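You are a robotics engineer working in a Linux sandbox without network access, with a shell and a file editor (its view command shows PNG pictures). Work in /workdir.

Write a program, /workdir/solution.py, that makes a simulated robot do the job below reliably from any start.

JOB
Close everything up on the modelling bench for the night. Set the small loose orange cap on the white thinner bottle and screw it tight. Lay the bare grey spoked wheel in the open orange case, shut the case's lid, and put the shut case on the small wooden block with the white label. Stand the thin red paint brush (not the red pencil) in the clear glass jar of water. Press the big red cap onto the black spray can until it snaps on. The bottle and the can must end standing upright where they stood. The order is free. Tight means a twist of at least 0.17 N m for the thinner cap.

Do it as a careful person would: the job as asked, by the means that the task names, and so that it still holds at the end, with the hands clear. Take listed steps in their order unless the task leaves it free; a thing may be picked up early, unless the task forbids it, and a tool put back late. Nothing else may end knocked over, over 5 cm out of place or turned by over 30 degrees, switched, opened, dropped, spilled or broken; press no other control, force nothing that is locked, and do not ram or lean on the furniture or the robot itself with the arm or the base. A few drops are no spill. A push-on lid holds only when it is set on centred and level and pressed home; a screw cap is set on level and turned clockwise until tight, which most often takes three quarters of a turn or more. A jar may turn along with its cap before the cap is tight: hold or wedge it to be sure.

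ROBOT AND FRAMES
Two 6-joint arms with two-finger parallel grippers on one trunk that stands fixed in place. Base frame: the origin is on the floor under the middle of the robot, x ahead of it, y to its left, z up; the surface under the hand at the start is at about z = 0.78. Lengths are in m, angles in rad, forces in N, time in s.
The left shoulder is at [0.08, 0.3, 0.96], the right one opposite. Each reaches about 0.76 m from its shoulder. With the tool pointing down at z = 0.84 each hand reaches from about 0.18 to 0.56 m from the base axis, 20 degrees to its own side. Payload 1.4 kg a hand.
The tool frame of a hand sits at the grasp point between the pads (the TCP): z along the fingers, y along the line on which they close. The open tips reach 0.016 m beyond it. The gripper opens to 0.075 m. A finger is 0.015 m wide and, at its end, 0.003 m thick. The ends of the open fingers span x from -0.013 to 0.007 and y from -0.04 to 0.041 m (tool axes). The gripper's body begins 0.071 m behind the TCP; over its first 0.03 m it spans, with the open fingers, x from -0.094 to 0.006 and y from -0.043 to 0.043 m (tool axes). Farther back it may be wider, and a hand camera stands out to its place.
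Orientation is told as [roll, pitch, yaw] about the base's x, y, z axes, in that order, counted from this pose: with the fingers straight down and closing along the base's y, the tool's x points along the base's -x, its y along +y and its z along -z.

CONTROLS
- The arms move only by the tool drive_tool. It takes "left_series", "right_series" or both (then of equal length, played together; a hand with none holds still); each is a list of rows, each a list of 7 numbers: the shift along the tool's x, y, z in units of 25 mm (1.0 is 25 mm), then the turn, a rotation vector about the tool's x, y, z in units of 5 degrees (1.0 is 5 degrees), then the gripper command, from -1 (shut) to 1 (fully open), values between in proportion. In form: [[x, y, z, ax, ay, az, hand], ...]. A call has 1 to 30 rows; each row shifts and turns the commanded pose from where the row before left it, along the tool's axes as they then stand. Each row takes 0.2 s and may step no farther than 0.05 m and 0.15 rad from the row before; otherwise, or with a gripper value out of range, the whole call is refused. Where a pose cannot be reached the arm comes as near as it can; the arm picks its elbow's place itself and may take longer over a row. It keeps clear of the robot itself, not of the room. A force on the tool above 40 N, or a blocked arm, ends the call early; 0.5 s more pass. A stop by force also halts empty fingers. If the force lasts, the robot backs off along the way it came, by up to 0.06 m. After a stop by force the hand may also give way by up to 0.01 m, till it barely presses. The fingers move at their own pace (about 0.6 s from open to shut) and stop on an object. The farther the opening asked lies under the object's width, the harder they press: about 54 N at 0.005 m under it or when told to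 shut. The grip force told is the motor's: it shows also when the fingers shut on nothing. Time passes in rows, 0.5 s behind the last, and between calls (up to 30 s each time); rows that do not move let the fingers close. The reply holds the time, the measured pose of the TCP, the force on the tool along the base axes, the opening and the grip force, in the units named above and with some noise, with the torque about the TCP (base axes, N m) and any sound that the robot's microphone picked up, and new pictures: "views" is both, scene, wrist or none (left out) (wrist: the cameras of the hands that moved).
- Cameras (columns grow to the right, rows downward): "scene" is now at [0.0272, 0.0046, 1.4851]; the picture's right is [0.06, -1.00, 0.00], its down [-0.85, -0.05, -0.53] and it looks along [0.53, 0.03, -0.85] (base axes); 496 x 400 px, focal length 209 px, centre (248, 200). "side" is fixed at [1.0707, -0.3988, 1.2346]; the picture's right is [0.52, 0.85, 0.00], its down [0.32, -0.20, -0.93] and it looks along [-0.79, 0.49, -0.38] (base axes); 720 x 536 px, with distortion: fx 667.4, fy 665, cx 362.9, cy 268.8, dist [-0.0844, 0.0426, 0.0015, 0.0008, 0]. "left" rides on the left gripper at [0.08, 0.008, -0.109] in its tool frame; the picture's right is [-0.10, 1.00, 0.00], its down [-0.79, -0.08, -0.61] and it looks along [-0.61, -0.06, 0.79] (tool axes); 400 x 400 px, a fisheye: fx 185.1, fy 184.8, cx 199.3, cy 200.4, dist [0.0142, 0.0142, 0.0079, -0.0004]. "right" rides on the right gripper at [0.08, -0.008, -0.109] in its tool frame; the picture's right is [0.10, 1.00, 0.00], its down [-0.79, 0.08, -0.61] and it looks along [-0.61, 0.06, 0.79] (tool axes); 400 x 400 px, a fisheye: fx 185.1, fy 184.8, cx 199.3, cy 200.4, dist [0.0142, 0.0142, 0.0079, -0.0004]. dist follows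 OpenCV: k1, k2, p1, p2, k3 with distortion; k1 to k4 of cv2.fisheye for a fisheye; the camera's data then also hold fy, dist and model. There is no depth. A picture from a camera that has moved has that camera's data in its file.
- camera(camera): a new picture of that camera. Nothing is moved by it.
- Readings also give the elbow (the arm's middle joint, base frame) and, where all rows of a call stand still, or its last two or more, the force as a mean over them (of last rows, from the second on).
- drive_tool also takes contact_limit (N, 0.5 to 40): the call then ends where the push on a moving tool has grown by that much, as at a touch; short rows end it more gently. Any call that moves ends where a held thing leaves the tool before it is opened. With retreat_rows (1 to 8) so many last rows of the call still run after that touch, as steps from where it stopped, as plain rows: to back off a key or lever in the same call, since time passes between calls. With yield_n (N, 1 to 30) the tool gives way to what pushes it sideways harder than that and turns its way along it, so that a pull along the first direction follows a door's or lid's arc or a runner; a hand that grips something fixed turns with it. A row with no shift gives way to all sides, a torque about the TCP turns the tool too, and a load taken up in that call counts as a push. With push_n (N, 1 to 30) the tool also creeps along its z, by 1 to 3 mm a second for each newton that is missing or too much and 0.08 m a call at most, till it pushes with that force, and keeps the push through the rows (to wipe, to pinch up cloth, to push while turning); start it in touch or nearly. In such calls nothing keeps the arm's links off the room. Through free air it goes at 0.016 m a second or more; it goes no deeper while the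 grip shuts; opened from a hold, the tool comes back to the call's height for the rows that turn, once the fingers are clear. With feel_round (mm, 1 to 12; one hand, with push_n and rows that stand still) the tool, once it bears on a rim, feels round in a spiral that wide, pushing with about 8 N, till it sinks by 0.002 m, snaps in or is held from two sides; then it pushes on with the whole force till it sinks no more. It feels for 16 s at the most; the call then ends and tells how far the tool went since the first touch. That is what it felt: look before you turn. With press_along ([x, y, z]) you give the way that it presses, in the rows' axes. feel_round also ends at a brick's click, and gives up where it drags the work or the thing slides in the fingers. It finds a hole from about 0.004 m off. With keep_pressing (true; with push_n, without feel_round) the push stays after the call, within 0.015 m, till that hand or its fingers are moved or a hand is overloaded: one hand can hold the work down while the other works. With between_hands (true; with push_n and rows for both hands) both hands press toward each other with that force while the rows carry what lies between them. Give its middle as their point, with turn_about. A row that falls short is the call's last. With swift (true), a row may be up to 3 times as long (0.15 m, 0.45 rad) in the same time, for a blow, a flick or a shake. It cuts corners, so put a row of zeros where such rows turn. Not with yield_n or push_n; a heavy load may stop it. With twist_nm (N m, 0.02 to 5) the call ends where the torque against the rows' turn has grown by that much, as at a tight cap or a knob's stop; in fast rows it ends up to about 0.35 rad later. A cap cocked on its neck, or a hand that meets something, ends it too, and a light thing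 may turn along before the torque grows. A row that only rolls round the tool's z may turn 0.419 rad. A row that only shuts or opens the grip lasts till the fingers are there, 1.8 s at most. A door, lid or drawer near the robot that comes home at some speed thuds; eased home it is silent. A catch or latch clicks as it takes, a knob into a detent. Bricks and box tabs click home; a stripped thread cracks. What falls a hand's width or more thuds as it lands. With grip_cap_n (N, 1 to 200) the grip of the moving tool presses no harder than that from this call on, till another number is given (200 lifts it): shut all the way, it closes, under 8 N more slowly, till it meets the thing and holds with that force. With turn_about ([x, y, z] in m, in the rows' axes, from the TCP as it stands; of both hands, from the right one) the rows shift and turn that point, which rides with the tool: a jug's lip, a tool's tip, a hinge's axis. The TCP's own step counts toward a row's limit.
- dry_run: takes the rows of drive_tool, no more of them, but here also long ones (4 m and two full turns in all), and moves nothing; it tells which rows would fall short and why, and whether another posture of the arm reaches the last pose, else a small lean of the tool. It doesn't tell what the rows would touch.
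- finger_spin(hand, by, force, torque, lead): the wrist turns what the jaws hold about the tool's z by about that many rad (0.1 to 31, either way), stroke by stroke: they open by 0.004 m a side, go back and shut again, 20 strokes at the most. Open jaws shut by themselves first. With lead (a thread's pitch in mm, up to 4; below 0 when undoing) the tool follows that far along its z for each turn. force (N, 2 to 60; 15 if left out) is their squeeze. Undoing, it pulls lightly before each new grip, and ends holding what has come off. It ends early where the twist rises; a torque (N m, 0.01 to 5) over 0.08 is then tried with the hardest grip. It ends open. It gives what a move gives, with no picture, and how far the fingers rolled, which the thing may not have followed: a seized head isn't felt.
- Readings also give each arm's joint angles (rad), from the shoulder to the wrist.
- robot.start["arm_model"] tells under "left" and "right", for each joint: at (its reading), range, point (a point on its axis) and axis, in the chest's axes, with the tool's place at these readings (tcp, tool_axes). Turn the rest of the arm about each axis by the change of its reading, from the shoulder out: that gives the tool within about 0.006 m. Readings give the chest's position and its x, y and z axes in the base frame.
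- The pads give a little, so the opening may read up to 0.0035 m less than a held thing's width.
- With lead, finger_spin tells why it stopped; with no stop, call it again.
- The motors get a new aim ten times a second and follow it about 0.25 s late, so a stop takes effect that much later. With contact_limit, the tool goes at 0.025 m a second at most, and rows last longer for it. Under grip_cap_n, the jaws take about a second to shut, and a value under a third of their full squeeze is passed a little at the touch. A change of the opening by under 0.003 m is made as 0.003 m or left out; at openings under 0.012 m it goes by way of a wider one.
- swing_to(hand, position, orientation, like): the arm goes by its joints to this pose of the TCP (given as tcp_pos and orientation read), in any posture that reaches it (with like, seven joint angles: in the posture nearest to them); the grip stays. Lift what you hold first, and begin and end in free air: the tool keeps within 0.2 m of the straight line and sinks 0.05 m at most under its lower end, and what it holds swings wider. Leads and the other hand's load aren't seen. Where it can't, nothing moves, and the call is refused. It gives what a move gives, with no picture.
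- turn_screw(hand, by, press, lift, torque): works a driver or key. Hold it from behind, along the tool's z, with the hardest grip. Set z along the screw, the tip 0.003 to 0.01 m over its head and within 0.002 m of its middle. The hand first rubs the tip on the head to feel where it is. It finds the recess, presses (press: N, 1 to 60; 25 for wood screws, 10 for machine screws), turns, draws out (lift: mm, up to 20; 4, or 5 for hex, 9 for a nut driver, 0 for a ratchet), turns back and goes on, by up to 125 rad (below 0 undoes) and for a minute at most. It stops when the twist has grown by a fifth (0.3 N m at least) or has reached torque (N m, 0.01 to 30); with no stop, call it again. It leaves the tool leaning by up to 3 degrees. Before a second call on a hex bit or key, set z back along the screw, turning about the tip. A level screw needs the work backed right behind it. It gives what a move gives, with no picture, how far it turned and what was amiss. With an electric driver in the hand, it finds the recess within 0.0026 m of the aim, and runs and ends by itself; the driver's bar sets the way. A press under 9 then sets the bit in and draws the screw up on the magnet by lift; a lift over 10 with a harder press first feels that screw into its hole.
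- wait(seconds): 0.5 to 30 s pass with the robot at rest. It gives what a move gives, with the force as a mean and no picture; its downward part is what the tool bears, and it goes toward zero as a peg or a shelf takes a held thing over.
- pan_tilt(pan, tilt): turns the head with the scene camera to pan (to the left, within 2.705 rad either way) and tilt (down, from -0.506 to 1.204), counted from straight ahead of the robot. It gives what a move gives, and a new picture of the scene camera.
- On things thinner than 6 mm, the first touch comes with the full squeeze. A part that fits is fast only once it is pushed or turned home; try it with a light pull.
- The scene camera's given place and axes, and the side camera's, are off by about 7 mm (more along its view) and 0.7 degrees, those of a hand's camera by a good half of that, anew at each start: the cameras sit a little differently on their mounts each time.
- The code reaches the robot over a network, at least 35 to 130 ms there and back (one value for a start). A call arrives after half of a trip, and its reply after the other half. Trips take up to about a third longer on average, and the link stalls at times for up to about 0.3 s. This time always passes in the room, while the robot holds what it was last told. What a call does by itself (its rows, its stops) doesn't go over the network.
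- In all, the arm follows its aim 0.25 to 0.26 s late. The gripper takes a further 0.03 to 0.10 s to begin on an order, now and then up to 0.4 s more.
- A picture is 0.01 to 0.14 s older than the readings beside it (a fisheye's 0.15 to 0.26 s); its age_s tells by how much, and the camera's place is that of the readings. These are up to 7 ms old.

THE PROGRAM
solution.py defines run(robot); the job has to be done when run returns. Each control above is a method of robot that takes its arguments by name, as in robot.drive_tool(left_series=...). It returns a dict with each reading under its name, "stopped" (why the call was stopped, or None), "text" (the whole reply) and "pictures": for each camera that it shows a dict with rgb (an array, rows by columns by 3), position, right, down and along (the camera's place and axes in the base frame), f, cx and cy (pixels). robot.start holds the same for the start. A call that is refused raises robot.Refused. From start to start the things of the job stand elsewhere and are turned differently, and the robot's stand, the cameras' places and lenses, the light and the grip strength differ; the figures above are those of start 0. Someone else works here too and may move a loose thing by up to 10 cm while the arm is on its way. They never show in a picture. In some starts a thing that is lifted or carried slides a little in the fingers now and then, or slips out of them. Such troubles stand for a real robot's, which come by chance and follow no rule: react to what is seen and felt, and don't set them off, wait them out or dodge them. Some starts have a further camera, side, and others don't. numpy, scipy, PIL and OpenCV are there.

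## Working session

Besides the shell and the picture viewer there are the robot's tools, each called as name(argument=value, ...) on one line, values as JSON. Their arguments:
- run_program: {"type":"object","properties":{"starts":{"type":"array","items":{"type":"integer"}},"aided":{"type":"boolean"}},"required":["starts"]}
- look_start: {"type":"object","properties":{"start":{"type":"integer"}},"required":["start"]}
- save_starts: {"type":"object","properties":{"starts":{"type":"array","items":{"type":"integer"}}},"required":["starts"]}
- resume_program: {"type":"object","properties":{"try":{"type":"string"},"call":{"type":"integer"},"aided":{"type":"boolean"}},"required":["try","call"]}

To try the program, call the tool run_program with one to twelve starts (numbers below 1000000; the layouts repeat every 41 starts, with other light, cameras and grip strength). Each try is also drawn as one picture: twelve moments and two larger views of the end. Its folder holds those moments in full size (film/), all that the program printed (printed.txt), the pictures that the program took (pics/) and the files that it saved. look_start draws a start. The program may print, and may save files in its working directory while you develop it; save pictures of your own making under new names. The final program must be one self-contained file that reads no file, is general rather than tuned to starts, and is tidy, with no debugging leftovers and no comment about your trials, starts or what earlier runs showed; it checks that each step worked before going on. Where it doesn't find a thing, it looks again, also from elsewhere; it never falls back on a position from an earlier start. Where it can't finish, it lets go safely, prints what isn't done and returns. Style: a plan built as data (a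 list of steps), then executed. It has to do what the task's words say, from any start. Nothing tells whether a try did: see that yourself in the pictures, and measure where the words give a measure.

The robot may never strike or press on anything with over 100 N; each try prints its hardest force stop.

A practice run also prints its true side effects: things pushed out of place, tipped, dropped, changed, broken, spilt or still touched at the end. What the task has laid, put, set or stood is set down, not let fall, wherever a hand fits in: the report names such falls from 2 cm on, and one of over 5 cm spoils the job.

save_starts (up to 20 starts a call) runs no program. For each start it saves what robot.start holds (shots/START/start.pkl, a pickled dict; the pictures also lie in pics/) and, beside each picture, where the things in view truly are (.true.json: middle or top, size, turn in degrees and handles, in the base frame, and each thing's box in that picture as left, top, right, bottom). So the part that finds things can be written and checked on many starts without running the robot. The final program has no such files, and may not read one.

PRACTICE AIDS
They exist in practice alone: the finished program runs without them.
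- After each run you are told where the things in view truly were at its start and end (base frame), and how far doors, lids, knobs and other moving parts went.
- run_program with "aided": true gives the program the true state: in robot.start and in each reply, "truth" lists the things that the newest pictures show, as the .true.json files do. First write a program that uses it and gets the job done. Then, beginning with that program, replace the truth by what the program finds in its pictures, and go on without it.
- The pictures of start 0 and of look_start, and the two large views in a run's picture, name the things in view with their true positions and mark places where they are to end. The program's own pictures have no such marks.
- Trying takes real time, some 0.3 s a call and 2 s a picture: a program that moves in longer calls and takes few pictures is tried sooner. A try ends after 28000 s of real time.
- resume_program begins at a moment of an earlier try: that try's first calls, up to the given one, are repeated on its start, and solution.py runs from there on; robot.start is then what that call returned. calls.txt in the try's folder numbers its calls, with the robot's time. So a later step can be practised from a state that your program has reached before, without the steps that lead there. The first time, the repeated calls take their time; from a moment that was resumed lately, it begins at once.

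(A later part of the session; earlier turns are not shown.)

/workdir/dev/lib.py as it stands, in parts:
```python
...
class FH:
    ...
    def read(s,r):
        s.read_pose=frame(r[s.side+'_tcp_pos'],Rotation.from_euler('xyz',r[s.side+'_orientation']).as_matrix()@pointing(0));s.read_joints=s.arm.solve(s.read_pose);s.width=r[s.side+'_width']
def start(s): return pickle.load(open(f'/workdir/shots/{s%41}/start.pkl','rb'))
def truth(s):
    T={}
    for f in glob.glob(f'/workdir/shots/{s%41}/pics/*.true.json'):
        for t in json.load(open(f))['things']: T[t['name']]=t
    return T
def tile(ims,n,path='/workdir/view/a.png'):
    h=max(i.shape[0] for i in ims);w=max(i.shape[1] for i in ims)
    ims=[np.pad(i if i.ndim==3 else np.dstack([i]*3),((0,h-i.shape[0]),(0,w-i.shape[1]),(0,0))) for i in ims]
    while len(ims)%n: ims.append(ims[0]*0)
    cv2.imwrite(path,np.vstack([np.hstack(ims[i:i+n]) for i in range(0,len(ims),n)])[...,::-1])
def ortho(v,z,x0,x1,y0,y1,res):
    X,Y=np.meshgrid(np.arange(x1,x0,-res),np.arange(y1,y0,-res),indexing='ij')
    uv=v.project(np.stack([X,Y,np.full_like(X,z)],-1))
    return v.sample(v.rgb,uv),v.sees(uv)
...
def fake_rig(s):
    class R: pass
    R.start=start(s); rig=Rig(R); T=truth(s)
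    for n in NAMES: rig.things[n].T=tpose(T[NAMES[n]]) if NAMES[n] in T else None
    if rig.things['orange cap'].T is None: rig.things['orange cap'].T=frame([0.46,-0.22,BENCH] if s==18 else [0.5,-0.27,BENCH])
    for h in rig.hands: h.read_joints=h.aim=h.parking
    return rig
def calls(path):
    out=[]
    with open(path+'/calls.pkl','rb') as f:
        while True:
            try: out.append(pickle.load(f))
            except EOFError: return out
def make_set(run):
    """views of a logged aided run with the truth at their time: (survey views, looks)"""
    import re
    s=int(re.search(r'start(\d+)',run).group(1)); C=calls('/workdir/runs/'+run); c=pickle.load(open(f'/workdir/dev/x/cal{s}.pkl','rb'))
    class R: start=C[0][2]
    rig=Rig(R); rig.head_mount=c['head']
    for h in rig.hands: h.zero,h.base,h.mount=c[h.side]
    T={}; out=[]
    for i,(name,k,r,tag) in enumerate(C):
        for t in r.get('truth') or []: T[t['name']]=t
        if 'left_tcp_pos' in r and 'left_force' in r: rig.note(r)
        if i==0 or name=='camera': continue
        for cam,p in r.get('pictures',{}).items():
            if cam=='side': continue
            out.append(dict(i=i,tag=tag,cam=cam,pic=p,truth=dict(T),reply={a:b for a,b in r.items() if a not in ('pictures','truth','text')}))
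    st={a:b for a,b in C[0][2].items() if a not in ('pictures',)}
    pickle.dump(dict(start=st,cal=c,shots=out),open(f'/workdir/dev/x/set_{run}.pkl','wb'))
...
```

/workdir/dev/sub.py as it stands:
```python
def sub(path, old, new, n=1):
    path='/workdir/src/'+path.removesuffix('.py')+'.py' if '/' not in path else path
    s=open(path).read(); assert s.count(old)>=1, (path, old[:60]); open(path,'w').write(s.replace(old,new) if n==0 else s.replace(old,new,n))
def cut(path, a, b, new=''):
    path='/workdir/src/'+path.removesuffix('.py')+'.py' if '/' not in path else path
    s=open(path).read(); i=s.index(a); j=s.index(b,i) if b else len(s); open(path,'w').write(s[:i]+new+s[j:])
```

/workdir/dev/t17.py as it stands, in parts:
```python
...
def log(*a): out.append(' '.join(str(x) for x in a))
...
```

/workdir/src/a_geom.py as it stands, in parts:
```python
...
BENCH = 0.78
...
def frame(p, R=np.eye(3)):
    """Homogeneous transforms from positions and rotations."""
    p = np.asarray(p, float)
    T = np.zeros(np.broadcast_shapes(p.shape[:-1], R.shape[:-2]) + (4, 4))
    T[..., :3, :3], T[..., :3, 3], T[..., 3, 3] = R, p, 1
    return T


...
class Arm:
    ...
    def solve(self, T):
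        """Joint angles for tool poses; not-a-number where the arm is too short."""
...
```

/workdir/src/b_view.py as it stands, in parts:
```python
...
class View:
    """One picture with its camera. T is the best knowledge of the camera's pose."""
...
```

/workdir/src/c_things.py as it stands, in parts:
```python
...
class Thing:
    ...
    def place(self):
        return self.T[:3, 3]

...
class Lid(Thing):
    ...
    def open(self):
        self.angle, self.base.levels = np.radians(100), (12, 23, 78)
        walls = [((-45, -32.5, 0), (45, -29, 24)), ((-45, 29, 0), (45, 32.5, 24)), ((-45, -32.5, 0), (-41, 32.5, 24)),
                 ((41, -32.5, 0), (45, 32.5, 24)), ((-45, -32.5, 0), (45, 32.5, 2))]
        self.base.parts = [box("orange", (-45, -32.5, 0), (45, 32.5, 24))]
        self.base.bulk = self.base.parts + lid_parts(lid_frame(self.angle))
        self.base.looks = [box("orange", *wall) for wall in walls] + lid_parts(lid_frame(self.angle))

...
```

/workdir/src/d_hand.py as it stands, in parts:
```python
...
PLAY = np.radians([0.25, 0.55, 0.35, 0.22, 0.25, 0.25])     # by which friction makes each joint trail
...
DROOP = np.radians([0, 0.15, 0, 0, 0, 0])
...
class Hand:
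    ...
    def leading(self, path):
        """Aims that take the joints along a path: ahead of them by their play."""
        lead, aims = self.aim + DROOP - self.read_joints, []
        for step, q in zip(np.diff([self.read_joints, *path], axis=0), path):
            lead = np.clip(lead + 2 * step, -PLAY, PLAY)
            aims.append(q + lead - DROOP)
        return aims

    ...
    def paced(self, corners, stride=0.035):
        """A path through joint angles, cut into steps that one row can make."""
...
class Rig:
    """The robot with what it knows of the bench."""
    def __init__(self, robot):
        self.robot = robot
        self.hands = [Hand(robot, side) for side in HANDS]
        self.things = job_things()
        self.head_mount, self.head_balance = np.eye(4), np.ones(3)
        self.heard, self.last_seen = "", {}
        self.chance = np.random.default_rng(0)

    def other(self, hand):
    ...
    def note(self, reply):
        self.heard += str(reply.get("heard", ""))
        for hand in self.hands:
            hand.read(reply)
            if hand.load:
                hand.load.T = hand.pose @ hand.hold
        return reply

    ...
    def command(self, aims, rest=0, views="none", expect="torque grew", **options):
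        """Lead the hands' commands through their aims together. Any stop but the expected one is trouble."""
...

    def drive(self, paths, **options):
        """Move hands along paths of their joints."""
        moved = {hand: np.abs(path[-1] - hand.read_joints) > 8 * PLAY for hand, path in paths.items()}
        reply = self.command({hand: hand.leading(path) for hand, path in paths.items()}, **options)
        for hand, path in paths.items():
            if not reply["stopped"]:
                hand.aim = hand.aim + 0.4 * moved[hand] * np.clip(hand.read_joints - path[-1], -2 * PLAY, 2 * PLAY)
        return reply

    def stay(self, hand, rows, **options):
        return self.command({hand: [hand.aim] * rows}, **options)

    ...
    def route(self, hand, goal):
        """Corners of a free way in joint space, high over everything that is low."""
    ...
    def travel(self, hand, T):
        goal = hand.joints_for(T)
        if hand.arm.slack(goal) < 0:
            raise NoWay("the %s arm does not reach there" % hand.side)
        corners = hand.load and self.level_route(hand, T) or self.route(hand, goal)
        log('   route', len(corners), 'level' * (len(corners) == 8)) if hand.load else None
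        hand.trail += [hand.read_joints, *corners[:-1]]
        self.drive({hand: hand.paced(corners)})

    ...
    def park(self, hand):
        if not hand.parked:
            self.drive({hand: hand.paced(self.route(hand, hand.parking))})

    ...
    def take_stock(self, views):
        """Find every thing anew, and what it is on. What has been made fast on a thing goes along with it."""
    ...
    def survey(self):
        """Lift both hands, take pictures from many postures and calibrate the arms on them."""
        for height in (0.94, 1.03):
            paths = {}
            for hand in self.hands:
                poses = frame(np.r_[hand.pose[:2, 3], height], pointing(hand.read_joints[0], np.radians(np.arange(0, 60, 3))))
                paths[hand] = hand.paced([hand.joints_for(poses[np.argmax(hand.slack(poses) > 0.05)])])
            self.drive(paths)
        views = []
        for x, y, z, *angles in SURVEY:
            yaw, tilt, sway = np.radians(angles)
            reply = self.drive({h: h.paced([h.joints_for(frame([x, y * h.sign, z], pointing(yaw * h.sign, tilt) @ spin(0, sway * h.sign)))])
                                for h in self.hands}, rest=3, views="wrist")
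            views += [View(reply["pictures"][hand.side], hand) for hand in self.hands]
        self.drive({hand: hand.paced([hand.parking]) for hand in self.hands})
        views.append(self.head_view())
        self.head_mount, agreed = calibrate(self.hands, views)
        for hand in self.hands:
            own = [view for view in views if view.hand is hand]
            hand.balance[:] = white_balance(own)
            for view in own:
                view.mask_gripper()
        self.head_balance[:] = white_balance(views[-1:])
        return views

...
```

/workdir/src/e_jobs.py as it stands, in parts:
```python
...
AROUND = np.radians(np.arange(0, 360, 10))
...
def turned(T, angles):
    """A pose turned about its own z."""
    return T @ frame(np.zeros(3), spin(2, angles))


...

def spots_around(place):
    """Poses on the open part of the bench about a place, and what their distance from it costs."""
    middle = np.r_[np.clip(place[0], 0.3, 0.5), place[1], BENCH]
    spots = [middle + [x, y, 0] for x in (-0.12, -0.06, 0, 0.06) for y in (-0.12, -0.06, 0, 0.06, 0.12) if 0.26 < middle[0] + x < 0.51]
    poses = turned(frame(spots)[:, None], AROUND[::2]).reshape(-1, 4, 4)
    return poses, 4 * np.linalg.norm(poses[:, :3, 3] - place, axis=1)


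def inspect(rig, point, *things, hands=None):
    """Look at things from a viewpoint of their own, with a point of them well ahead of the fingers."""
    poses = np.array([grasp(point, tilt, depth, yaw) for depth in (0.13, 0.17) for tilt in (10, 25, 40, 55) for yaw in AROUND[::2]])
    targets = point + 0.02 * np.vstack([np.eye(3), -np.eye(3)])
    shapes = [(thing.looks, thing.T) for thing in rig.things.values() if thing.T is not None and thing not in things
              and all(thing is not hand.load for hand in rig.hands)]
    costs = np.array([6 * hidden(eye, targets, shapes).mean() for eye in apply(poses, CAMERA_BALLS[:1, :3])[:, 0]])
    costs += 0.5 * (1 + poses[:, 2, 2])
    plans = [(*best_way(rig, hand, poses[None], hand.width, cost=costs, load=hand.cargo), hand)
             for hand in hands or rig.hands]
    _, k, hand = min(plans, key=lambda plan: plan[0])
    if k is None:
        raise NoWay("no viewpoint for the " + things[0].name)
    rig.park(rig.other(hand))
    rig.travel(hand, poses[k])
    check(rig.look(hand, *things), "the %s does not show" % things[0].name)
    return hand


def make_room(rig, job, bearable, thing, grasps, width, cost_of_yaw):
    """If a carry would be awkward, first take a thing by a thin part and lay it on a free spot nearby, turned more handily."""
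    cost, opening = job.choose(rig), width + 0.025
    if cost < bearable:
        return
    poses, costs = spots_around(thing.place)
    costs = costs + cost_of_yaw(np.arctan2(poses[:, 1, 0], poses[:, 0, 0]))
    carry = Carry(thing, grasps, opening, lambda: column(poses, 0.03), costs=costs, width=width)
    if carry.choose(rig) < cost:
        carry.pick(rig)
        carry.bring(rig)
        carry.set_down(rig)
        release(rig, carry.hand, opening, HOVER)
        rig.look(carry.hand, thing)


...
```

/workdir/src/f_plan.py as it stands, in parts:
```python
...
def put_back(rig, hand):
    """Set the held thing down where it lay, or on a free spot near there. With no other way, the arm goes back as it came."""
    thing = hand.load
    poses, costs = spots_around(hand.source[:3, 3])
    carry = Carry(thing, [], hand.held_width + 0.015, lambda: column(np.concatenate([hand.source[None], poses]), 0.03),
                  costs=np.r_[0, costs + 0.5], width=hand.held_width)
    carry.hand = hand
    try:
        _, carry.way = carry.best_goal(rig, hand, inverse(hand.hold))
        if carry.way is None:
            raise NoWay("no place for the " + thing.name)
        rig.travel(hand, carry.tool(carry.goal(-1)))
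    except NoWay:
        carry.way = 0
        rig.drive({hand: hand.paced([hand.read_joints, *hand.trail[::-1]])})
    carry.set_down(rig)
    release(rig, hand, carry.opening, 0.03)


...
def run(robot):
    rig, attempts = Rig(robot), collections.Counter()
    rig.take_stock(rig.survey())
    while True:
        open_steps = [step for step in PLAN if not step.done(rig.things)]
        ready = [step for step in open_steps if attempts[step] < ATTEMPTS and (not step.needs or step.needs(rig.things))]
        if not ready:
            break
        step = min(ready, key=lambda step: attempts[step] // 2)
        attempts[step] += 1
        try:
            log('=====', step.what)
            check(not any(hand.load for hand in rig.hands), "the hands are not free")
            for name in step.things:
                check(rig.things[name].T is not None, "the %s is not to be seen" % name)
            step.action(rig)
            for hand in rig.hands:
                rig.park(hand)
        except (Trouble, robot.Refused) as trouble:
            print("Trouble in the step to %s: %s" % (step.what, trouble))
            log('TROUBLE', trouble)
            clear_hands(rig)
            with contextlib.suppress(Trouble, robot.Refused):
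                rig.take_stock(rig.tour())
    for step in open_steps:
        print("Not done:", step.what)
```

```bash
cd /workdir; cat > dev/t61.py <<'E'
exec(open('/workdir/dev/lib.py').read())
run,a,b,side=sys.argv[1],int(sys.argv[2]),int(sys.argv[3]),sys.argv[4]
C=calls('/workdir/runs/'+run)
class R: start=C[0][2]
rig=Rig(R); h=rig.hands[side=='right']; n=-1; A=h.read_pose
for name,k,r,tag in C:
    if name=='follow': continue
    n+=1
    if n==0: continue
    rig.note(r); before=h.arm.solve(A)
    for row in k.get(side+'_series',[]):
        A=A@frame(np.array(row[:3])*.025,Rotation.from_rotvec(np.array(row[3:6])*np.radians(5)).as_matrix())
    if side+'_series' in k and (r.get('stopped') or any('out of reach' in x for x in r)): A=h.read_pose
    q=h.arm.solve(A)
    if a<=n<=b and side+'_series' in k: print(n,'q',np.degrees(h.read_joints),'lead',np.degrees(q-h.read_joints+DROOP),'step',np.degrees(q-before))
E
python3 dev/t61.py 029_start61 170 198 left | cut -c1-250
```

```text
170 q [-48.72  47.93  96.78 -34.87   9.62   4.61] lead [-0.22  0.29 -0.37 -1.37 -1.32 -0.97] step [0. 0. 0. 0. 0. 0.]
171 q [-46.71  33.61 114.94 -36.03  11.26   5.95] lead [-0.08 -1.51  0.6  -3.46 -0.42 -0.82] step [  2.15 -16.12  19.13  -3.24   2.54   1.49]
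172 q [-46.69  33.62 114.94 -36.04  11.28   5.96] lead [-0.1  -1.52  0.59 -3.44 -0.44 -0.83] step [0. 0. 0. 0. 0. 0.]
173 q [-0.39  7.74 83.4  26.97  4.11  4.49] lead [ 2.33 -4.15  5.04 -3.34  2.39 -2.61] step [ 48.73 -28.51 -27.1   63.11  -4.34  -3.25]
174 q [53.38 16.48 71.47 79.71 -3.33 -2.88] lead [ 3.1  -1.12  8.12 -5.14  3.72  1.52] step [54.54 11.77 -8.83 50.95 -6.11 -3.24]
175 q [-5.17 31.01 90.09 42.86 27.51 62.88] lead [ 0.31 -1.25  4.53 -5.25  3.08 -1.15] step [-61.34  14.4   15.03 -36.96  30.19  63.09]
176 q [-5.22 30.96 90.16 42.82 27.49 62.83] lead [ 0.36 -1.21  4.47 -5.2   3.09 -1.1 ] step [0. 0. 0. 0. 0. 0.]
177 q [-4.97 31.47 92.06 39.75 27.52 62.62] lead [ 0.54 -0.86  3.99 -5.19  3.19 -1.91] step [ 0.42  0.86  1.43 -3.05  0.13 -1.02]
178 q [-4.9  31.44 92.27 39.54 28.15 62.54] lead [ 0.47 -1.55  4.08 -5.16  2.76 -1.84] step [ 0.01 -0.72  0.29 -0.18  0.2  -0.  ]
179 q [-4.85 31.4  92.32 39.33 28.32 62.56] lead [ 0.43 -1.63  4.04 -5.13  2.79 -1.86] step [ 0.   -0.12  0.01 -0.18  0.2  -0.  ]
180 q [-4.87 31.4  92.32 39.32 28.32 62.55] lead [ 0.44 -1.63  4.04 -5.3   2.8  -1.85] step [ 0.   -0.    0.   -0.18 -0.   -0.  ]
181 q [-4.83 31.44 92.27 39.34 28.46 62.58] lead [ 0.4  -1.67  4.08 -5.5   2.66 -1.89] step [ 0.   -0.    0.   -0.18 -0.   -0.  ]
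182 q [-4.83 31.44 92.27 39.34 28.46 62.58] lead [ 0.4  -1.67  4.08 -5.5   2.66 -1.89] step [0. 0. 0. 0. 0. 0.]
183 q [-4.74 31.47 92.23 38.99 28.44 62.67] lead [ 0.58 -1.59  3.89 -5.04  2.75 -1.68] step [ 0.26  0.11 -0.24  0.11  0.08  0.29]
184 q [-4.69 31.47 92.27 38.92 28.35 62.56] lead [ 0.53 -1.59  3.85 -5.15  2.84 -1.57] step [ 0.   -0.    0.   -0.18 -0.   -0.  ]
185 q [-4.67 31.51 92.14 39.05 28.44 62.68] lead [ 0.51 -1.63  3.97 -5.45  2.75 -1.7 ] step [ 0.   -0.    0.   -0.18 -0.   -0.  ]
186 q [-4.51 31.48 92.17 38.58 28.7  62.66] lead [ 0.35 -1.6   3.95 -5.16  2.49 -1.69] step [ 0.   -0.    0.   -0.18 -0.   -0.  ]
187 q [-4.51 31.48 92.17 38.58 28.7  62.66] lead [ 0.35 -1.6   3.95 -5.16  2.49 -1.69] step [0. 0. 0. 0. 0. 0.]
188 q [-4.61 31.46 92.27 38.46 28.67 62.56] lead [ 0.26 -1.58  3.9  -5.25  2.52 -1.57] step [-0.19 -0.01  0.05 -0.21 -0.    0.02]
189 q [-4.56 31.47 92.3  38.06 28.65 62.56] lead [ 0.31 -1.6   3.87 -5.04  2.54 -1.58] step [ 0.11  0.    0.   -0.18  0.   -0.01]
190 q [-4.6  31.5  92.24 38.12 28.67 62.64] lead [ 0.32 -1.63  3.93 -5.27  2.51 -1.65] step [-0.04 -0.    0.   -0.18 -0.   -0.  ]
191 q [-4.53 31.43 92.35 37.63 28.68 62.65] lead [ 0.35 -1.55  3.82 -4.96  2.51 -1.68] step [ 0.1   0.    0.   -0.18  0.   -0.01]
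192 q [-4.54 31.41 92.38 37.62 28.68 62.65] lead [ 0.35 -1.53  3.78 -4.95  2.51 -1.67] step [0. 0. 0. 0. 0. 0.]
193 q [-4.71 31.43 92.46 37.25 28.47 62.87] lead [ 0.3  -1.53  3.67 -4.79  2.69 -1.94] step [-0.23  0.03 -0.03 -0.2  -0.02 -0.05]
194 q [-4.48 31.47 92.06 37.56 28.6  63.02] lead [ 0.3  -1.56  4.08 -5.1   2.58 -2.09] step [ 0.22  0.    0.   -0.    0.01 -0.  ]
195 q [-4.76 31.47 91.86 37.44 28.59 62.91] lead [ 0.18 -1.57  4.27 -4.97  2.57 -1.98] step [-0.39 -0.01 -0.    0.01 -0.02  0.01]
196 q [-4.53 31.49 91.76 37.73 28.61 62.92] lead [ 0.34 -1.58  4.37 -5.26  2.57 -2.  ] step [ 0.39  0.01  0.   -0.01  0.02 -0.01]
197 q [-4.53 31.5  91.77 37.71 28.61 62.92] lead [ 0.34 -1.59  4.36 -5.24  2.57 -2.  ] step [0. 0. 0. 0. 0. 0.]
198 q [-4.53 31.49 91.82 37.67 28.6  62.92] lead [ 0.34 -1.58  4.32 -5.21  2.57 -1.99] step [0. 0. 0. 0. 0. 0.]
```

```bash
cd /workdir; cat > dev/t62.py <<'E'
exec(open('/workdir/dev/lib.py').read())
ims=[]
for s in eval(sys.argv[1]):
    st=start(s); v=View(st['pictures']['scene']); v.T=v.told
    im,ok=ortho(v,BENCH,0.12,0.9,-0.7,0.7,0.003); im=(im*ok[...,None]).astype(np.uint8).copy()
    cv2.putText(im,str(s),(5,20),0,0.7,(255,255,0),2)
    for x in (0.26,0.51): cv2.line(im,(0,int((0.9-x)/.003)),(im.shape[1],int((0.9-x)/.003)),(0,255,255),1)
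    ims.append(im)
tile(ims,3)
T=truth(31); print(list(T))
E
python3 dev/t62.py "[31,0,3,13,17,20,26,35,38]"; cat dev/t17.py
```

```text
['thinner bottle', 'grey spoked wheel', 'parts case', 'parts case lid', 'orange parts case', 'wooden display base', 'red paint brush', 'rinsing jar', 'spray can', 'thinner cap', 'lid', 'timer dial', 'kitchen timer', 'instruction sheet', 'steel parts dish', 'black computer mouse']
exec(open('/workdir/dev/lib.py').read())
class Stop(Exception): pass
out=[]
def log(*a): out.append(' '.join(str(x) for x in a))
def halt(*a,**k): raise Stop
Rig.park=halt; Rig.travel=halt
t0=time.time()
for s in eval(sys.argv[1]):
    rig=fake_rig(s); th=rig.things; o=[]; rng=np.random.default_rng(s+1000*int(sys.argv[2]))
    for t in th.values():
        if t.looks: t.T=shifted(t.T,rng.normal([-.002,0,-.001],[.002,.002,.001]))
    for h in rig.hands:
        h.zero=np.radians(rng.uniform(-1,1,6)*[.3,.3,.3,3.5,2,2.7]); h.base=h.arm.forward(h.rest)[:3,3]-h.arm.forward(h.rest+h.zero)[:3,3]
    for f in (set_thinner_cap,lay_wheel,shut_case,put_case,cap_can,stand_brush,screw_thinner_cap):
        out.clear()
        try: f(rig)
        except Stop:
            w=out[-1].split()
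            if f is screw_thinner_cap: o.append(w[2][:3]+'*'*('0.01' in out[-1])); continue
            k=[i for i,x in enumerate(w) if x in HANDS][0]; o.append('%s%.1f'%(w[k][0],float(w[k-1]))+'*'*(f in (lay_wheel,stand_brush) and len(out)!=2))
        except Trouble: o.append('NONE')
        except ValueError: o.append('?')
        if f is set_thinner_cap: th['orange cap'].T=shifted(th['bottle'].T,UP*0.108)
        if f is lay_wheel: th['wheel'].T=shifted(th['case'].T,UP*.002)
        if f is shut_case: th['lid'].shut(); th['wheel'].T=None
        if f is put_case: th['case'].T=shifted(th['block'].T,UP*0.018)
        if f is cap_can: th['red cap'].T=shifted(th['can'].T,UP*0.148)
    if 'NONE' in o or any(float(x.strip('lr*'))>2.2 or '*' in x[2:] and x is not o[-1] for x in o): print(s,*o,flush=True)
print(time.time()-t0)
```

View /workdir/view/a.png

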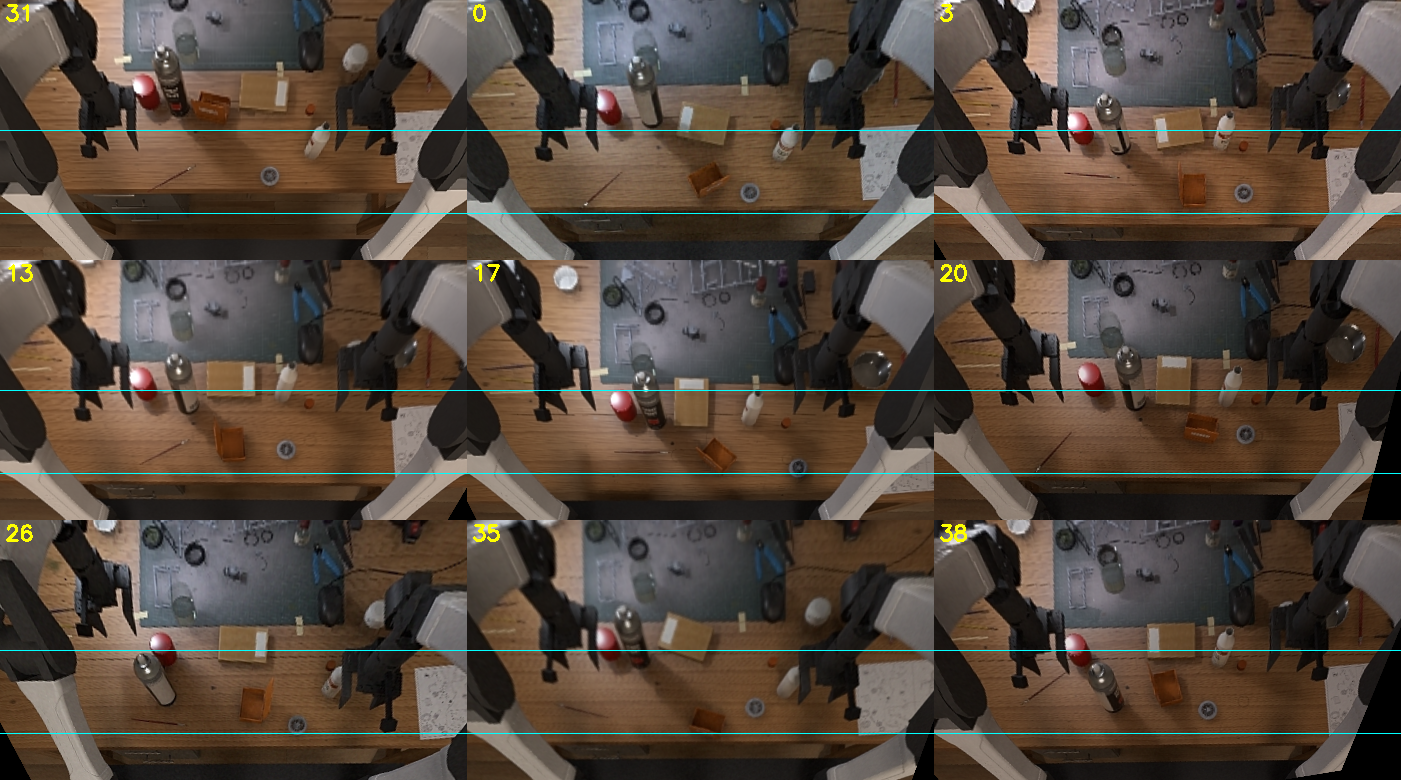

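```bash
cd /workdir; python3 - <<'E'
exec(open('dev/sub.py').read())
cut('e_jobs','def spots_around(place):','def inspect(','''def spots_around(rig, place):
    """Poses on the bench about a place, no nearer to its front edge than things have stood, and what their distance costs."""
    spots = [(x, place[1] + y, BENCH) for x in np.arange(rig.front + 0.02, 0.53, 0.045) for y in (-0.12, -0.06, 0, 0.06, 0.12)]
    poses = turned(frame(spots)[:, None], AROUND[::2]).reshape(-1, 4, 4)
    return poses, 4 * np.linalg.norm(poses[:, :3, 3] - place, axis=1)


''')
sub('e_jobs','spots_around(thing.place)','spots_around(rig, thing.place)')
sub('f_plan','spots_around(hand.source[:3, 3])','spots_around(rig, hand.source[:3, 3])')
sub('f_plan','''    rig.take_stock(rig.survey())
''','''    rig.take_stock(rig.survey())
    rig.front = min([0.45] + [thing.place[0] for thing in rig.things.values() if thing.T is not None])
''')
sub('d_hand','''        self.heard, self.last_seen = "", {}
''','''        self.heard, self.last_seen = "", {}
        self.front = None                                        # how near to the robot the bench is known to come
''')
cut('d_hand','    def drive(self, paths, **options):','    def stay(','''    def drive(self, paths, free=False, **options):
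        """Move hands along paths of their joints. Where they miss, the command has drifted from the aim, or they touch something."""
        moved = {hand: np.abs(path[-1] - hand.read_joints) > 8 * PLAY for hand, path in paths.items()}
        aims = {hand: hand.leading(path) for hand, path in paths.items()}
        reply = self.command(aims, **options)
        for hand, path in paths.items():
            miss = hand.read_joints - path[-1]
            slight = np.clip(miss, -2 * PLAY, 2 * PLAY)
            log('   miss', np.degrees(miss).round(1)) if free and np.abs(miss / PLAY).max() > 4 else None
            if not reply["stopped"]:
                hand.aim = (aims[hand][-1] + miss - slight if free else hand.aim) + 0.4 * moved[hand] * slight
        return reply

''')
sub('d_hand','self.drive({hand: hand.paced(corners)})','self.drive({hand: hand.paced(corners)}, free=True)')
sub('d_hand','self.drive({hand: hand.paced(self.route(hand, hand.parking))})','self.drive({hand: hand.paced(self.route(hand, hand.parking))}, free=True)')
sub('d_hand','self.drive({hand: hand.paced([hand.parking]) for hand in self.hands})','self.drive({hand: hand.paced([hand.parking]) for hand in self.hands}, free=True)')
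sub('d_hand','''for h in self.hands}, rest=3, views="wrist")''','''for h in self.hands}, free=True, rest=3, views="wrist")''')
s=open('dev/lib.py').read()
s=s.replace("    for h in rig.hands: h.read_joints=h.aim=h.parking\n","    for h in rig.hands: h.read_joints=h.aim=h.parking\n    rig.front=min(t.place[0] for t in rig.things.values() if t.T is not None)\n")
open('dev/lib.py','w').write(s)
E
python3 - <<'E'
exec(open('/workdir/dev/lib.py').read())
for s in range(40):
    T=truth(s); r=fake_rig(s)
    print(s,'%.0f/%.0f'%(r.front*1e3,(r.front-(T['lid']['centre'][0]-.27))*1e3),end='; ')
E
echo; (python3 dev/t17.py "range(20)" 1 & python3 dev/t17.py "range(20,40)" 1; wait)
```

```text
0 316/36; 1 288/58; 2 329/99; 3 320/90; 4 312/82; 5 251/21; 6 282/52; 7 314/34; 8 325/45; 9 268/38; 10 308/78; 11 321/91; 12 301/71; 13 318/88; 14 264/34; 15 209/29; 16 316/86; 17 274/94; 18 272/42; 19 262/32; 20 301/71; 21 288/58; 22 288/58; 23 238/58; 24 282/52; 25 301/71; 26 288/58; 27 316/36; 28 326/46; 29 252/72; 30 285/55; 31 360/30; 32 275/45; 33 312/82; 34 304/74; 35 246/16; 36 308/28; 37 314/84; 38 328/98; 39 327/47; 
21 r1.9 r1.9 l0.2 r1.2 l0.3 l0.2 2.5*
3 r1.2 r2.3 r0.4 r1.0 l0.3 l0.4 2.5*
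23 r1.8 l0.8* l0.4 r0.7 l0.5 l0.3 0.2
5 r0.0 r2.3 r0.3 r3.7 l0.3 l0.4 0.1
6 r0.3 r2.3* r1.0 r12.1 l0.1 l0.3 0.7
27 r0.9 r2.2 l0.4 l1.3 l1.0 l1.0 2.7*
28 r0.7 r2.2 r1.0 r3.0 l0.0 l0.2 3.0*
8 r1.2 r1.9 r0.4 r2.3 l0.5 r1.8 1.9*
29 r0.3 l2.3 l0.3 l2.9 l0.0 l1.4 1.7*
31 r0.6 l2.6 r0.7 r2.3 l0.6 l1.2* 0.3
33 r0.9 r3.2 r0.3 l0.6 l0.2 l0.3 2.2*
12 r0.4 r2.2 r0.4 l0.9 l1.4 l1.3* 2.0*
13 r0.9 r2.2 l0.4 l1.6 l0.3 l1.1 2.3*
34 r0.1 l2.6 r0.4 l0.9 l0.2 l1.3 0.2
15 r0.1 r1.9 l1.3 l5.2 l0.3 l1.1 0.9
36 r1.6 r1.9 r0.2 r0.7 l3.2 l0.9 3.3*
16 r0.4 r2.5 l0.4 r0.6 l0.6 l1.1 0.2
39 r0.3 r1.7 l0.3 r1.2 l0.6 l1.3* 0.9
39.373552560806274
19 r1.5 l2.3 r0.5 l1.1 l0.3 l1.9 1.2
42.36708641052246
```

```bash
cd /workdir; grep -H "standing brush" runs/02[4-9]_*/log.txt | sed 's/runs\///; s/\/log.txt: *standing brush//' | tr '\n' ';'; echo; grep -n -A60 "===== stand the brush" runs/029_start72/log.txt | grep -v "^[0-9]*-  #" | cut -c1-220 | head -60
```

```text
024_start41 0.67 170;024_start53 0.91 150;024_start56 0.67 144;024_start59 0.67 165;024_start63 0.84 114;024_start70 0.86 120;024_start77 0.83 170;025_start42 0.96 93;025_start43 0.89 154;025_start45 0.58 154;025_start47 0.56 169;025_start48 0.73 124;025_start49 0.16 175;025_start49 0.17 153;025_start49 0.17 163;025_start50 0.88 143;025_start51 0.69 203;025_start52 0.91 147;025_start64 0.81 146;026_start43 0.87 157;026_start44 0.86 151;026_start45 0.69 169;026_start46 0.80 118;026_start48 0.76 125;026_start49 0.56 163;026_start50 0.86 155;026_start51 0.71 201;026_start54 0.91 164;026_start55 0.93 150;026_start57 0.92 92;026_start58 0.94 70;029_start54 0.58 148;029_start58 0.94 74;029_start60 0.89 69;029_start61 0.79 122;029_start62 0.40 171;029_start62 0.59 141;029_start65 0.92 79;029_start66 0.91 157;029_start67 0.93 154;029_start68 0.78 127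;029_start69 0.78 117;029_start71 0.78 126;029_start72 0.15 158;029_start72 0.15 151;
369:===== stand the brush in the jar
370-plan brush 2.71 left q [   3.   10.  145.   18.   14. -115.] [ -3.  57.  63. -11.  46.  16.]
371-plan brush 1.06 left q [-24.  28. 113.  38.   1.  39.] [-43.  17. 130.  32.   1.  98.]
372-plan brush 1.06 left q [-24.  28. 113.  38.   1.  39.] [-43.  17. 130.  32.   1.  98.]
375-      =  brush e[-1 -1 -1] yaw0 tilt0/0 sup 0.86/255 
380-      =  brush e[-1 -2 -1] yaw0 tilt0/0 sup 0.87/332 
386-      = held brush e[-1 -2  0] yaw0 tilt1/35 sup 0.96/182 0.95/181 
388-   route 8 level
391-      = held brush e[-1 -2  1] yaw0 tilt0/36 sup 0.94/187 0.94/182 
396-      =  brush e[-182  -25  780] yaw47 tilt0/150 sup 0.15/202 0.34/103 moved 158
397-TROUBLE no way to carry the brush
--
433:===== stand the brush in the jar
436-      =  jar e[ 2  7 -2] tilt0/0 sup 0.47/144 moved 8
438-   standing brush 0.15 158
439-TROUBLE the brush does not stand in the jar
469-   open lid 0.15/1400
470-   open lid 0.16/1402
471-STOCK 12 views 35s|red cap e[-3 -3 0] ON(1.08)|case e[-2 -1 0] yaw1 ON(1.08)|can e[-3 -3 0] (0.89)|orange cap e[-1 2 2] ON(1.05)|wheel NONEON(0.97)|bottle e[-1 2 0] (1.76)|block e[-2 -1 0] yaw1 (0.93)|brush NONE(0.57
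472:===== stand the brush in the jar
475-      =  jar e[ 2  8 -1] tilt0/0 sup 0.47/144 moved 9
477-   standing brush 0.15 151
478-TROUBLE the brush does not stand in the jar
510-   open lid 0.16/1454
511-   open lid 0.16/1466
512-STOCK 13 views 42s|red cap e[-3 -1 0] ON(1.08)|case e[-2 0 0] yaw1 ON(1.09)|can e[-3 -1 0] (0.94)|orange cap e[-1 2 3] ON(1.05)|wheel NONEON(0.97)|bottle e[-1 2 1] (1.66)|block e[-2 0 0] yaw1 (0.89)|brush NONE(0.59)|
513-CRASH le "solution.py", line 1785, in stand_brush
514-    return see_brush_standing(rig)
515-  File "solution.py", line 1820, in see_brush_standing
516-    check(fit.support > 0.45, "the brush does not stand in the jar")
517-    ~~~~~^^^^^^^^^^^^^^^^^^^^^^^^^^^^^^^^^^^^^^^^^^^^^^^^^^^^^^^^^^^
518-  File "solution.py", line 799, in check
519-    raise Trouble(complaint)
520-<run_path>.Trouble: the brush does not stand in the jar
521-
522-During handling of the above exception, another exception occurred:
523-
524-Traceback (most recent call last):
525-  File "solution.py", line 1999, in run
526-    _run(Proxy(robot))
527-    ~~~~^^^^^^^^^^^^^^
528-  File "solution.py", line 1919, in run
529-    rig.take_stock(rig.tour())
530-    ~~~~~~~~~~~~~~^^^^^^^^^^^^
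531-  File "solution.py", line 1987, in take_stock
532-    if ROBOT.stocks > 4: raise RuntimeError('too many troubles')
```

```bash
cd /workdir; cat src/c_u_sight.py
```

```text
# ---------------------------------------------------------------- fitting shapes to pictures

OPPONENTS = np.array([[1 / 3, 2, 0], [1 / 3, -2, 1.2], [1 / 3, 0, -1.2]], np.float32)     # brightness, red-green, green-blue


def hidden(eye, points, things):
    """Whether any of the things, given as (parts, pose), lies between the eye and each point."""
    result = np.zeros(len(points), bool)
    rays = unit(points - eye)
    for parts, T in things:
        local_eye, local = (eye - T[:3, 3]) @ T[:3, :3], (points - T[:3, 3]) @ T[:3, :3]
        for part in parts:
            low, high = part.points.min(0), part.points.max(0)
            miss = np.linalg.norm(np.cross(rays, apply(T, (low + high)[None] / 2) - eye), axis=-1)
            near = ~result & (miss < np.linalg.norm(high - low) / 2)
            if part.colour != "olive" and near.any():
                result[near] = part.hides(local_eye, local[near])
    return result


def edge_marks(parts, T, view, others, reach):
    """Marks on the edges that a view should show: their places, the way across them (one pixel long), their weights,
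    and how much the picture looks like that edge at each pixel along that way."""
    eye, steps, marks = (view.eye - T[:3, 3]) @ T[:3, :3], np.arange(-reach - 4, reach + 5), []
    for part in parts:
        place, along, first, second = part.edges
        facing = [((eye - place) * normal).sum(1) > 0 for normal in (first, second)]
        shown = np.flatnonzero((facing[0] != facing[1]) | facing[0] & ((first * second).sum(1) < 0.7))
        rim, ray = (facing[0] != facing[1])[shown], place[shown] - eye
        pixel = np.linalg.norm(ray, axis=1, keepdims=True) / view.focal[0]
        across = np.cross(along[shown], unit(ray))
        weight = np.linalg.norm(across, axis=1) / pixel[:, 0]
        across = pixel * unit(across) * np.sign((across * (first + second)[shown]).sum(1))[:, None] @ T[:3, :3].T
        place = apply(T, place[shown])
        pixels = view.project(place[:, None] + steps[:, None] * across[:, None])
        free = view.sees(pixels)
        seen = free[:, reach + 2:reach + 7].all(1) & ~hidden(view.eye, place, [(parts, T), *others])
        if not seen.any():
            continue
        place, across, weight, rim, pixels, free = (a[seen] for a in (place, across, weight, rim, pixels, free))
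        line = view.sample(view.smooth, pixels)
        change, ratio = (np.linalg.norm((tones[:, 5:-3] - tones[:, 3:-5]) @ OPPONENTS, axis=-1) for tones in (line, np.log(line + 4)))
        peak, ratio = (cv2.dilate(values, np.ones((1, 5), np.uint8)) for values in (change, ratio))
        likeness = (change / (peak + 1e-6)) ** 2 * ratio ** 2 / (ratio ** 2 + 0.1 ** 2)
        rim &= ~hidden(view.eye, view.eye + 2 * (place + 2 * across - view.eye), [(parts, T)])
        if part.colour in view.colours:
            colour = cv2.blur(view.sample(view.colours[part.colour], pixels), (3, 1))
            inner, outer = colour[:, 2:-6], colour[:, 6:-2]
            likeness *= np.where(rim[:, None], 0.35 + 0.25 * inner + 0.4 * ramp(inner - outer, 0, 0.5) - 0.3 * ramp(outer - inner, 0, 0.5), 0.35 + 0.35 * inner)
        valid = free[:, 5:-3] & free[:, 3:-5]
        likeness = np.where(valid, likeness, 0.2)
        marks.append((place, across, np.minimum(weight, 4) * np.where(rim, 1, 0.5), likeness))
    return marks


def near(A, B):
    distance, angle = gap(A, B)
    return distance < 0.015 and angle < 0.15


def moved(T, step):
    """A pose shifted and turned about its own origin, along the base's axes."""
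    return frame(T[:3, 3] + step[:3], rot(step[3:]) @ T[:3, :3])


class Fit:
    """The pose near a guess at which a shape's edges lie best on those of some pictures.
    The guess may be off by freedom @ (some numbers of about one)."""

    def __init__(self, parts, guess, freedom, views, others=()):
        self.T, self.support, self.length = guess, 0.0, 0.0
        nearest = min(np.linalg.norm(view.eye - guess[:3, 3]) for view in views)
        reach = int(np.clip(2.5 * np.abs(freedom[:3]).max() * 185 / nearest, 6, 30))
        amounts = np.zeros(freedom.shape[1])
        for stage, reach in enumerate((reach, 6, 5)):
            marks = [mark for view in views for mark in edge_marks(parts, self.T, view, others, reach)]
            if not marks:
                return
            place, across, weight, likeness = map(np.concatenate, zip(*marks))
            slopes = np.c_[across, np.cross(place - self.T[:3, 3], across)] @ freedom / (across ** 2).sum(1)[:, None]
            self.length = weight.sum()
            weight = weight / self.length * min(self.length / 5, 40)
            step = self.search(slopes, weight, likeness) if stage == 0 else np.zeros_like(amounts)
            offsets = np.arange(-reach, reach + 1)
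            for width in (2.0, 1.5, 1.2, 1.0, 1.0):
                nearness = np.exp(-0.5 * ((offsets - (slopes @ step)[:, None]) / width) ** 2)
                pull = likeness ** 2 * nearness
                aims, trust = pull @ offsets / (pull.sum(1) + 1e-9), 4 * weight * pull.sum(1) / (pull.sum(1) + 0.25)
                step = np.linalg.solve((slopes.T * trust) @ slopes + np.eye(len(step)), slopes.T @ (trust * aims) - amounts)
            amounts = amounts + step
            self.T = moved(guess, freedom @ amounts)
        self.support = np.average((likeness * np.sqrt(nearness)).max(1), weights=weight)

    @property
    def worth(self):
        return self.support * min(self.length / 60, 1)

    @staticmethod
    def search(slopes, weight, likeness):
        """The best of many random steps."""
        chance = np.random.default_rng(0)
        reach, every = likeness.shape[1] // 2, slice(None, None, len(weight) // 400 + 1)
        table = np.pad(cv2.GaussianBlur(likeness[every].astype(np.float32), (7, 1), 1.2), ((0, 0), (1, 1)), constant_values=0.1)
        steps = 1.1 * chance.normal(size=(1200, slopes.shape[1]))
        for spread in (0.25, 0.1, None):
            columns = np.clip((steps @ slopes[every].T).round().astype(int) + reach + 1, 0, 2 * reach + 2)
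            scores = 60 * table[np.arange(len(table)), columns] @ weight[every] / weight[every].sum() - 0.5 * (steps ** 2).sum(1)
            best = steps[np.argsort(-scores)[:12]]
            if spread:
                steps = np.vstack([best, np.repeat(best, 30, axis=0) + spread * chance.normal(size=(360, slopes.shape[1]))])
        return best[0]


def fit_standing(thing, T, views, others, shift=0.008):
    """Fit a thing that stands level. A lean comes from the camera's error, and is taken out so that the top stays."""
    def level(T, height):
        yaw = np.arctan2(T[1, 0], T[0, 0])
        return frame(T[:3, 3] + height * (T[:3, 2] - UP), spin(2, yaw))

    guess, rise = level(T, 0), 0.0018
    if abs(guess[2, 3] - BENCH) < 0.008:
        guess[2, 3], rise = BENCH, 0.0018 if thing.name == "jar" else 0.001
    fit = Fit(thing.looks, guess, np.diag([shift, shift, rise, 0.01, 0.01, 0 if thing.round else 0.08]), views, others)
    fit.T = level(fit.T, thing.points[:, 2].max())
    if thing.name == "brush" and len(views) > 1:
        girths = red_girths(fit.T, views, others)
        fit.support += min(np.interp(girths.min(), [0.2, 0.45], [-0.25, 0.1]), np.interp(girths[0], [1.25, 1.55], [0.1, -0.25]))
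    return fit


def red_girths(T, views, others):
    """How much red lies across each quarter of a handle. A brush is red all along and tapers, a pencil is thick to its end."""
    points = apply(T, np.array([(x, y, 2.5) for x in range(-72, 52, 4) for y in range(-15, 16)]) / 1000).reshape(31, 31, 3)
    sums, total = 1e-3, 1e-3
    for view in views:
        pixels, ray = view.project(points), (view.eye - T[:3, 3]) @ T[:3, :3]
        tones = view.sample(view.smooth, pixels) + 1
        red = np.log(tones[..., 0] / tones[..., 1])
        girth = (red[:, 6:-6] - np.median(np.c_[red[:, :6], red[:, -6:]], axis=1, keepdims=True)).sum(1) * ray[2] / np.hypot(*ray[1:])
        weight = (view.sees(pixels).all(1) & ~hidden(view.eye, points[:, 15], others)) / (ray @ ray) ** 2
        sums, total = sums + weight * girth, total + weight
    return np.array([np.median(part) for part in np.array_split(sums / total, 4)])


# ---------------------------------------------------------------- finding things

CELL = 0.003
AREA = np.array([[0.17, -0.49], [0.82, 0.55]])


class Overlay:
    """What some pictures show together at any height over a part of the bench, past the things that are known."""

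    def __init__(self, views, known, middle=None, reach=0.0):
        area = AREA if middle is None else middle[:2] + np.array([[-1], [1]]) * (reach + 0.05)
        self.views, self.known, self.maps, self.free = views, known, {}, [view.free.copy() for view in views]
        for view, free in zip(views, self.free):
            for thing in known:
                for part in thing.bulk:
                    outline = cv2.convexHull(view.project(apply(thing.T, part.points)).round().astype(np.int32))
                    cv2.fillConvexPoly(free, outline, 0)
                    cv2.polylines(free, [outline], True, 0, 3)
        self.grid = np.stack(np.meshgrid(*[np.arange(a, b, CELL) for a, b in area.T], [BENCH], indexing="ij"), -1)[:, :, 0]

    def layer(self, height):
        """The mean of each colour, and of the squared slopes of the brightness, over the views."""
        if height not in self.maps:
            points, sums, total = self.grid + UP * height, 0, 0
            for view, free in zip(self.views, self.free):
                pixels = view.project(points)
                weight = (view.sample(free, pixels, cv2.INTER_NEAREST) / (((points - view.eye) ** 2).sum(-1) + 0.04)).astype(np.float32)
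                grey = np.log(view.sample(view.smooth, pixels).sum(-1) + 10)
                dx, dy = np.gradient(grey)
                size = dx * dx + dy * dy + 0.03 ** 2
                layers = [view.sample(image, pixels) for image in view.colours.values()] + [(dx * dx - dy * dy) / size, 2 * dx * dy / size]
                sums, total = sums + np.array(layers) * weight, total + weight
            self.maps[height] = dict(zip([*self.views[0].colours, "xx", "xy"], sums / (total + 0.5)))
        return self.maps[height]

    def response(self, thing, yaw):
        """How well a thing fits at each place: edges along its outline, and its colour inside but not around it."""
        half = int((max(np.linalg.norm(part.points[:, :2], axis=1).max() for part in thing.bulk) + 0.016) / CELL)
        x, y = np.mgrid[-half:half + 1, -half:half + 1] * CELL
        score = 0
        for height in np.array(thing.levels) / 1000:
            gaps = np.array([part.distance(np.stack([x, y, 0 * x + height], -1) @ spin(2, yaw)) for part in thing.bulk])
            whole, around = ramp(gaps.min(0), 0.002, -0.001), (gaps.min(0) > 0.004) & (gaps.min(0) < 0.015)
            dx, dy = np.gradient(cv2.GaussianBlur(whole, (0, 0), 0.7))
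            size = (dx * dx + dy * dy).sum()
            kernels = {"xx": (dx * dx - dy * dy) / size, "xy": 2 * dx * dy / size} if thing.name != "brush" else {}
            for colour in {part.colour for part in thing.bulk}:
                inside = ramp(gaps[[part.colour == colour for part in thing.bulk]].min(0), 0.002, -0.001)
                kernels[colour] = (inside - 0.8 * around * inside.sum() / around.sum()) / whole.sum()
            score = score + sum(cv2.filter2D(self.layer(height)[key], -1, kernel, borderType=cv2.BORDER_CONSTANT)
                                for key, kernel in kernels.items())
        return score / len(thing.levels)

    def find(self, thing, others):
        """The best fit of a thing on the bench, from the likeliest places and from where it was."""
        yaws = np.radians([0] if thing.round else np.arange(0, 360, 4 if thing.name == "brush" else 10))
        scores = np.array([self.response(thing, yaw) for yaw in yaws])
        for other in self.known:
            scores[:, other.distance(self.grid + UP * 0.01) < 0] -= 1
        guesses, left = [], scores.copy()
        for _ in range(12 if thing.name == "brush" else 5):
            k, i, j = np.unravel_index(left.argmax(), left.shape)
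            guesses.append(frame(self.grid[i, j], spin(2, yaws[k])))
            left[:, max(i - 12, 0):i + 13, max(j - 12, 0):j + 13] -= 0.02
            left[np.abs(wrap(yaws - yaws[k])) < 0.4, max(i - 6, 0):i + 7, max(j - 6, 0):j + 7] = -9

        def merit(fit):
            i, j = np.clip(((fit.T[:2, 3] - self.grid[0, 0, :2]) / CELL).round().astype(int), 1, np.array(scores.shape[1:]) - 2)
            turn = np.abs(wrap(yaws - np.arctan2(fit.T[1, 0], fit.T[0, 0])))
            stayed = thing.T is not None and near(fit.T, thing.T)
            return scores[turn <= turn.min() + 0.08, i - 1:i + 2, j - 1:j + 2].max() + fit.worth + 0.06 * stayed

        return max((fit_standing(thing, T, self.views, others, 0.006) for T in guesses + [thing.T] * (thing.T is not None)), key=merit)
```

```bash
cd /workdir; grep -H "moved [0-9][0-9]" runs/02[5-9]_*/log.txt | sed 's/runs\///; s/\/log.txt: *= */ /' | awk '$NF>14' | cut -c1-150; grep -H TROUBLE runs/02[5-9]_*/log.txt | sed 's/runs\///; s/\/log.txt:TROUBLE//' | cut -c1-140
```

```text
025_start45 held brush e[ 166 -779   13] yaw-86 tilt18/0 sup 0.41/156 0.54/161 moved 27
025_start45 brush e[ 148 -785    2] yaw-86 tilt0/0 sup 0.38/307 0.59/191 moved 39
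025_start45 held brush e[ 134 -783   28] yaw-86 tilt7/0 sup 0.77/248 0.40/213 moved 20
025_start45 held brush e[ 134 -782   21] yaw-87 tilt13/0 sup 0.43/178 0.56/197 moved 29
025_start48 block e[11 -6  0] yaw-180 tilt0/1 sup 0.51/296 moved 15
025_start50 orange cap e[  5 -10   1] tilt0/0 sup 0.88/40 moved 18
025_start51 orange cap e[ 3 -9  6] tilt0/0 sup 0.65/76 moved 18
026_start44 brush e[-1  7  1] yaw1 tilt0/90 sup 0.34/297 0.76/159 moved 70
026_start45 brush e[0 0 0] yaw0 tilt0/90 sup 0.14/358 0.91/323 moved 57
026_start48 block e[11 -6 -1] yaw-180 tilt0/1 sup 0.52/300 moved 16
029_start66 wheel e[-3  1  1] tilt0/0 sup 0.11/161 0.97/193 moved 78
029_start72 brush e[-182  -25  780] yaw47 tilt0/150 sup 0.15/202 0.34/103 moved 158
025_start43 stopped in row 2 (right hand): the force on the tool passed its limit at 40 N (the readings are from after the stop); the comman
025_start44 the cap does not go over the bottle's rim
025_start44 the brush does not sit right in the fingers
025_start44 the brush does not sit right in the fingers
025_start45 no way on with the brush
025_start45 the right arm does not reach there
025_start45 no way on with the brush
025_start46 stopped in row 2 (right hand): the force on the tool passed its limit at 44 N (the readings are from after the stop); the comman
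025_start46 stopped in row 2 (right hand): the force on the tool passed its limit at 42 N (the readings are from after the stop); the comman
025_start46 no free way for the left arm
025_start46 no free way for the left arm
025_start48 stopped in row 3 (left hand): the held thing left the tool; the commanded pose is now the measured one
025_start48 the cap is not between the fingers
025_start48 the orange cap is not to be seen
025_start48 the orange cap is not to be seen
025_start49 the right arm does not reach there
025_start49 the brush does not stand in the jar
025_start49 the brush does not stand in the jar
025_start49 the brush does not stand in the jar
025_start50 stopped in row 3 (left hand): the held thing left the tool; the commanded pose is now the measured one
025_start51 the wheel is not where it was
025_start51 stopped in row 2 (right hand): the force on the tool passed its limit at 44 N (the readings are from after the stop); the comman
025_start51 stopped in row 1 (right hand): the force on the tool passed its limit at 40 N (the readings are from after the stop); the comman
025_start51 the right arm does not reach there
025_start64 no way to carry the brush
026_start43 stopped in row 7 (left hand): the held thing left the tool; the commanded pose is now the measured one
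026_start44 the brush is not where it was
026_start45 the brush is not where it was
026_start54 the right hand does not get to the case
026_start54 the right hand does not get to the case
026_start54 the cap is not between the fingers
026_start54 the right hand does not get to the case
026_start58 stopped in row 5 (right hand): the held thing left the tool; the commanded pose is now the measured one
029_start60 row 2 (row 2: the arm would meet the robot's body; short by 0.008 m and 0.017 rad)
029_start60 stopped in row 3 (left hand): the held thing left the tool; the commanded pose is now the measured one
029_start61 the left hand does not get to the red cap
029_start62 the brush does not stand in the jar
029_start67 the left hand does not get to the red cap
029_start72 the wheel is not where it was
029_start72 no way to carry the brush
029_start72 the brush does not stand in the jar
029_start72 the brush does not stand in the jar
```

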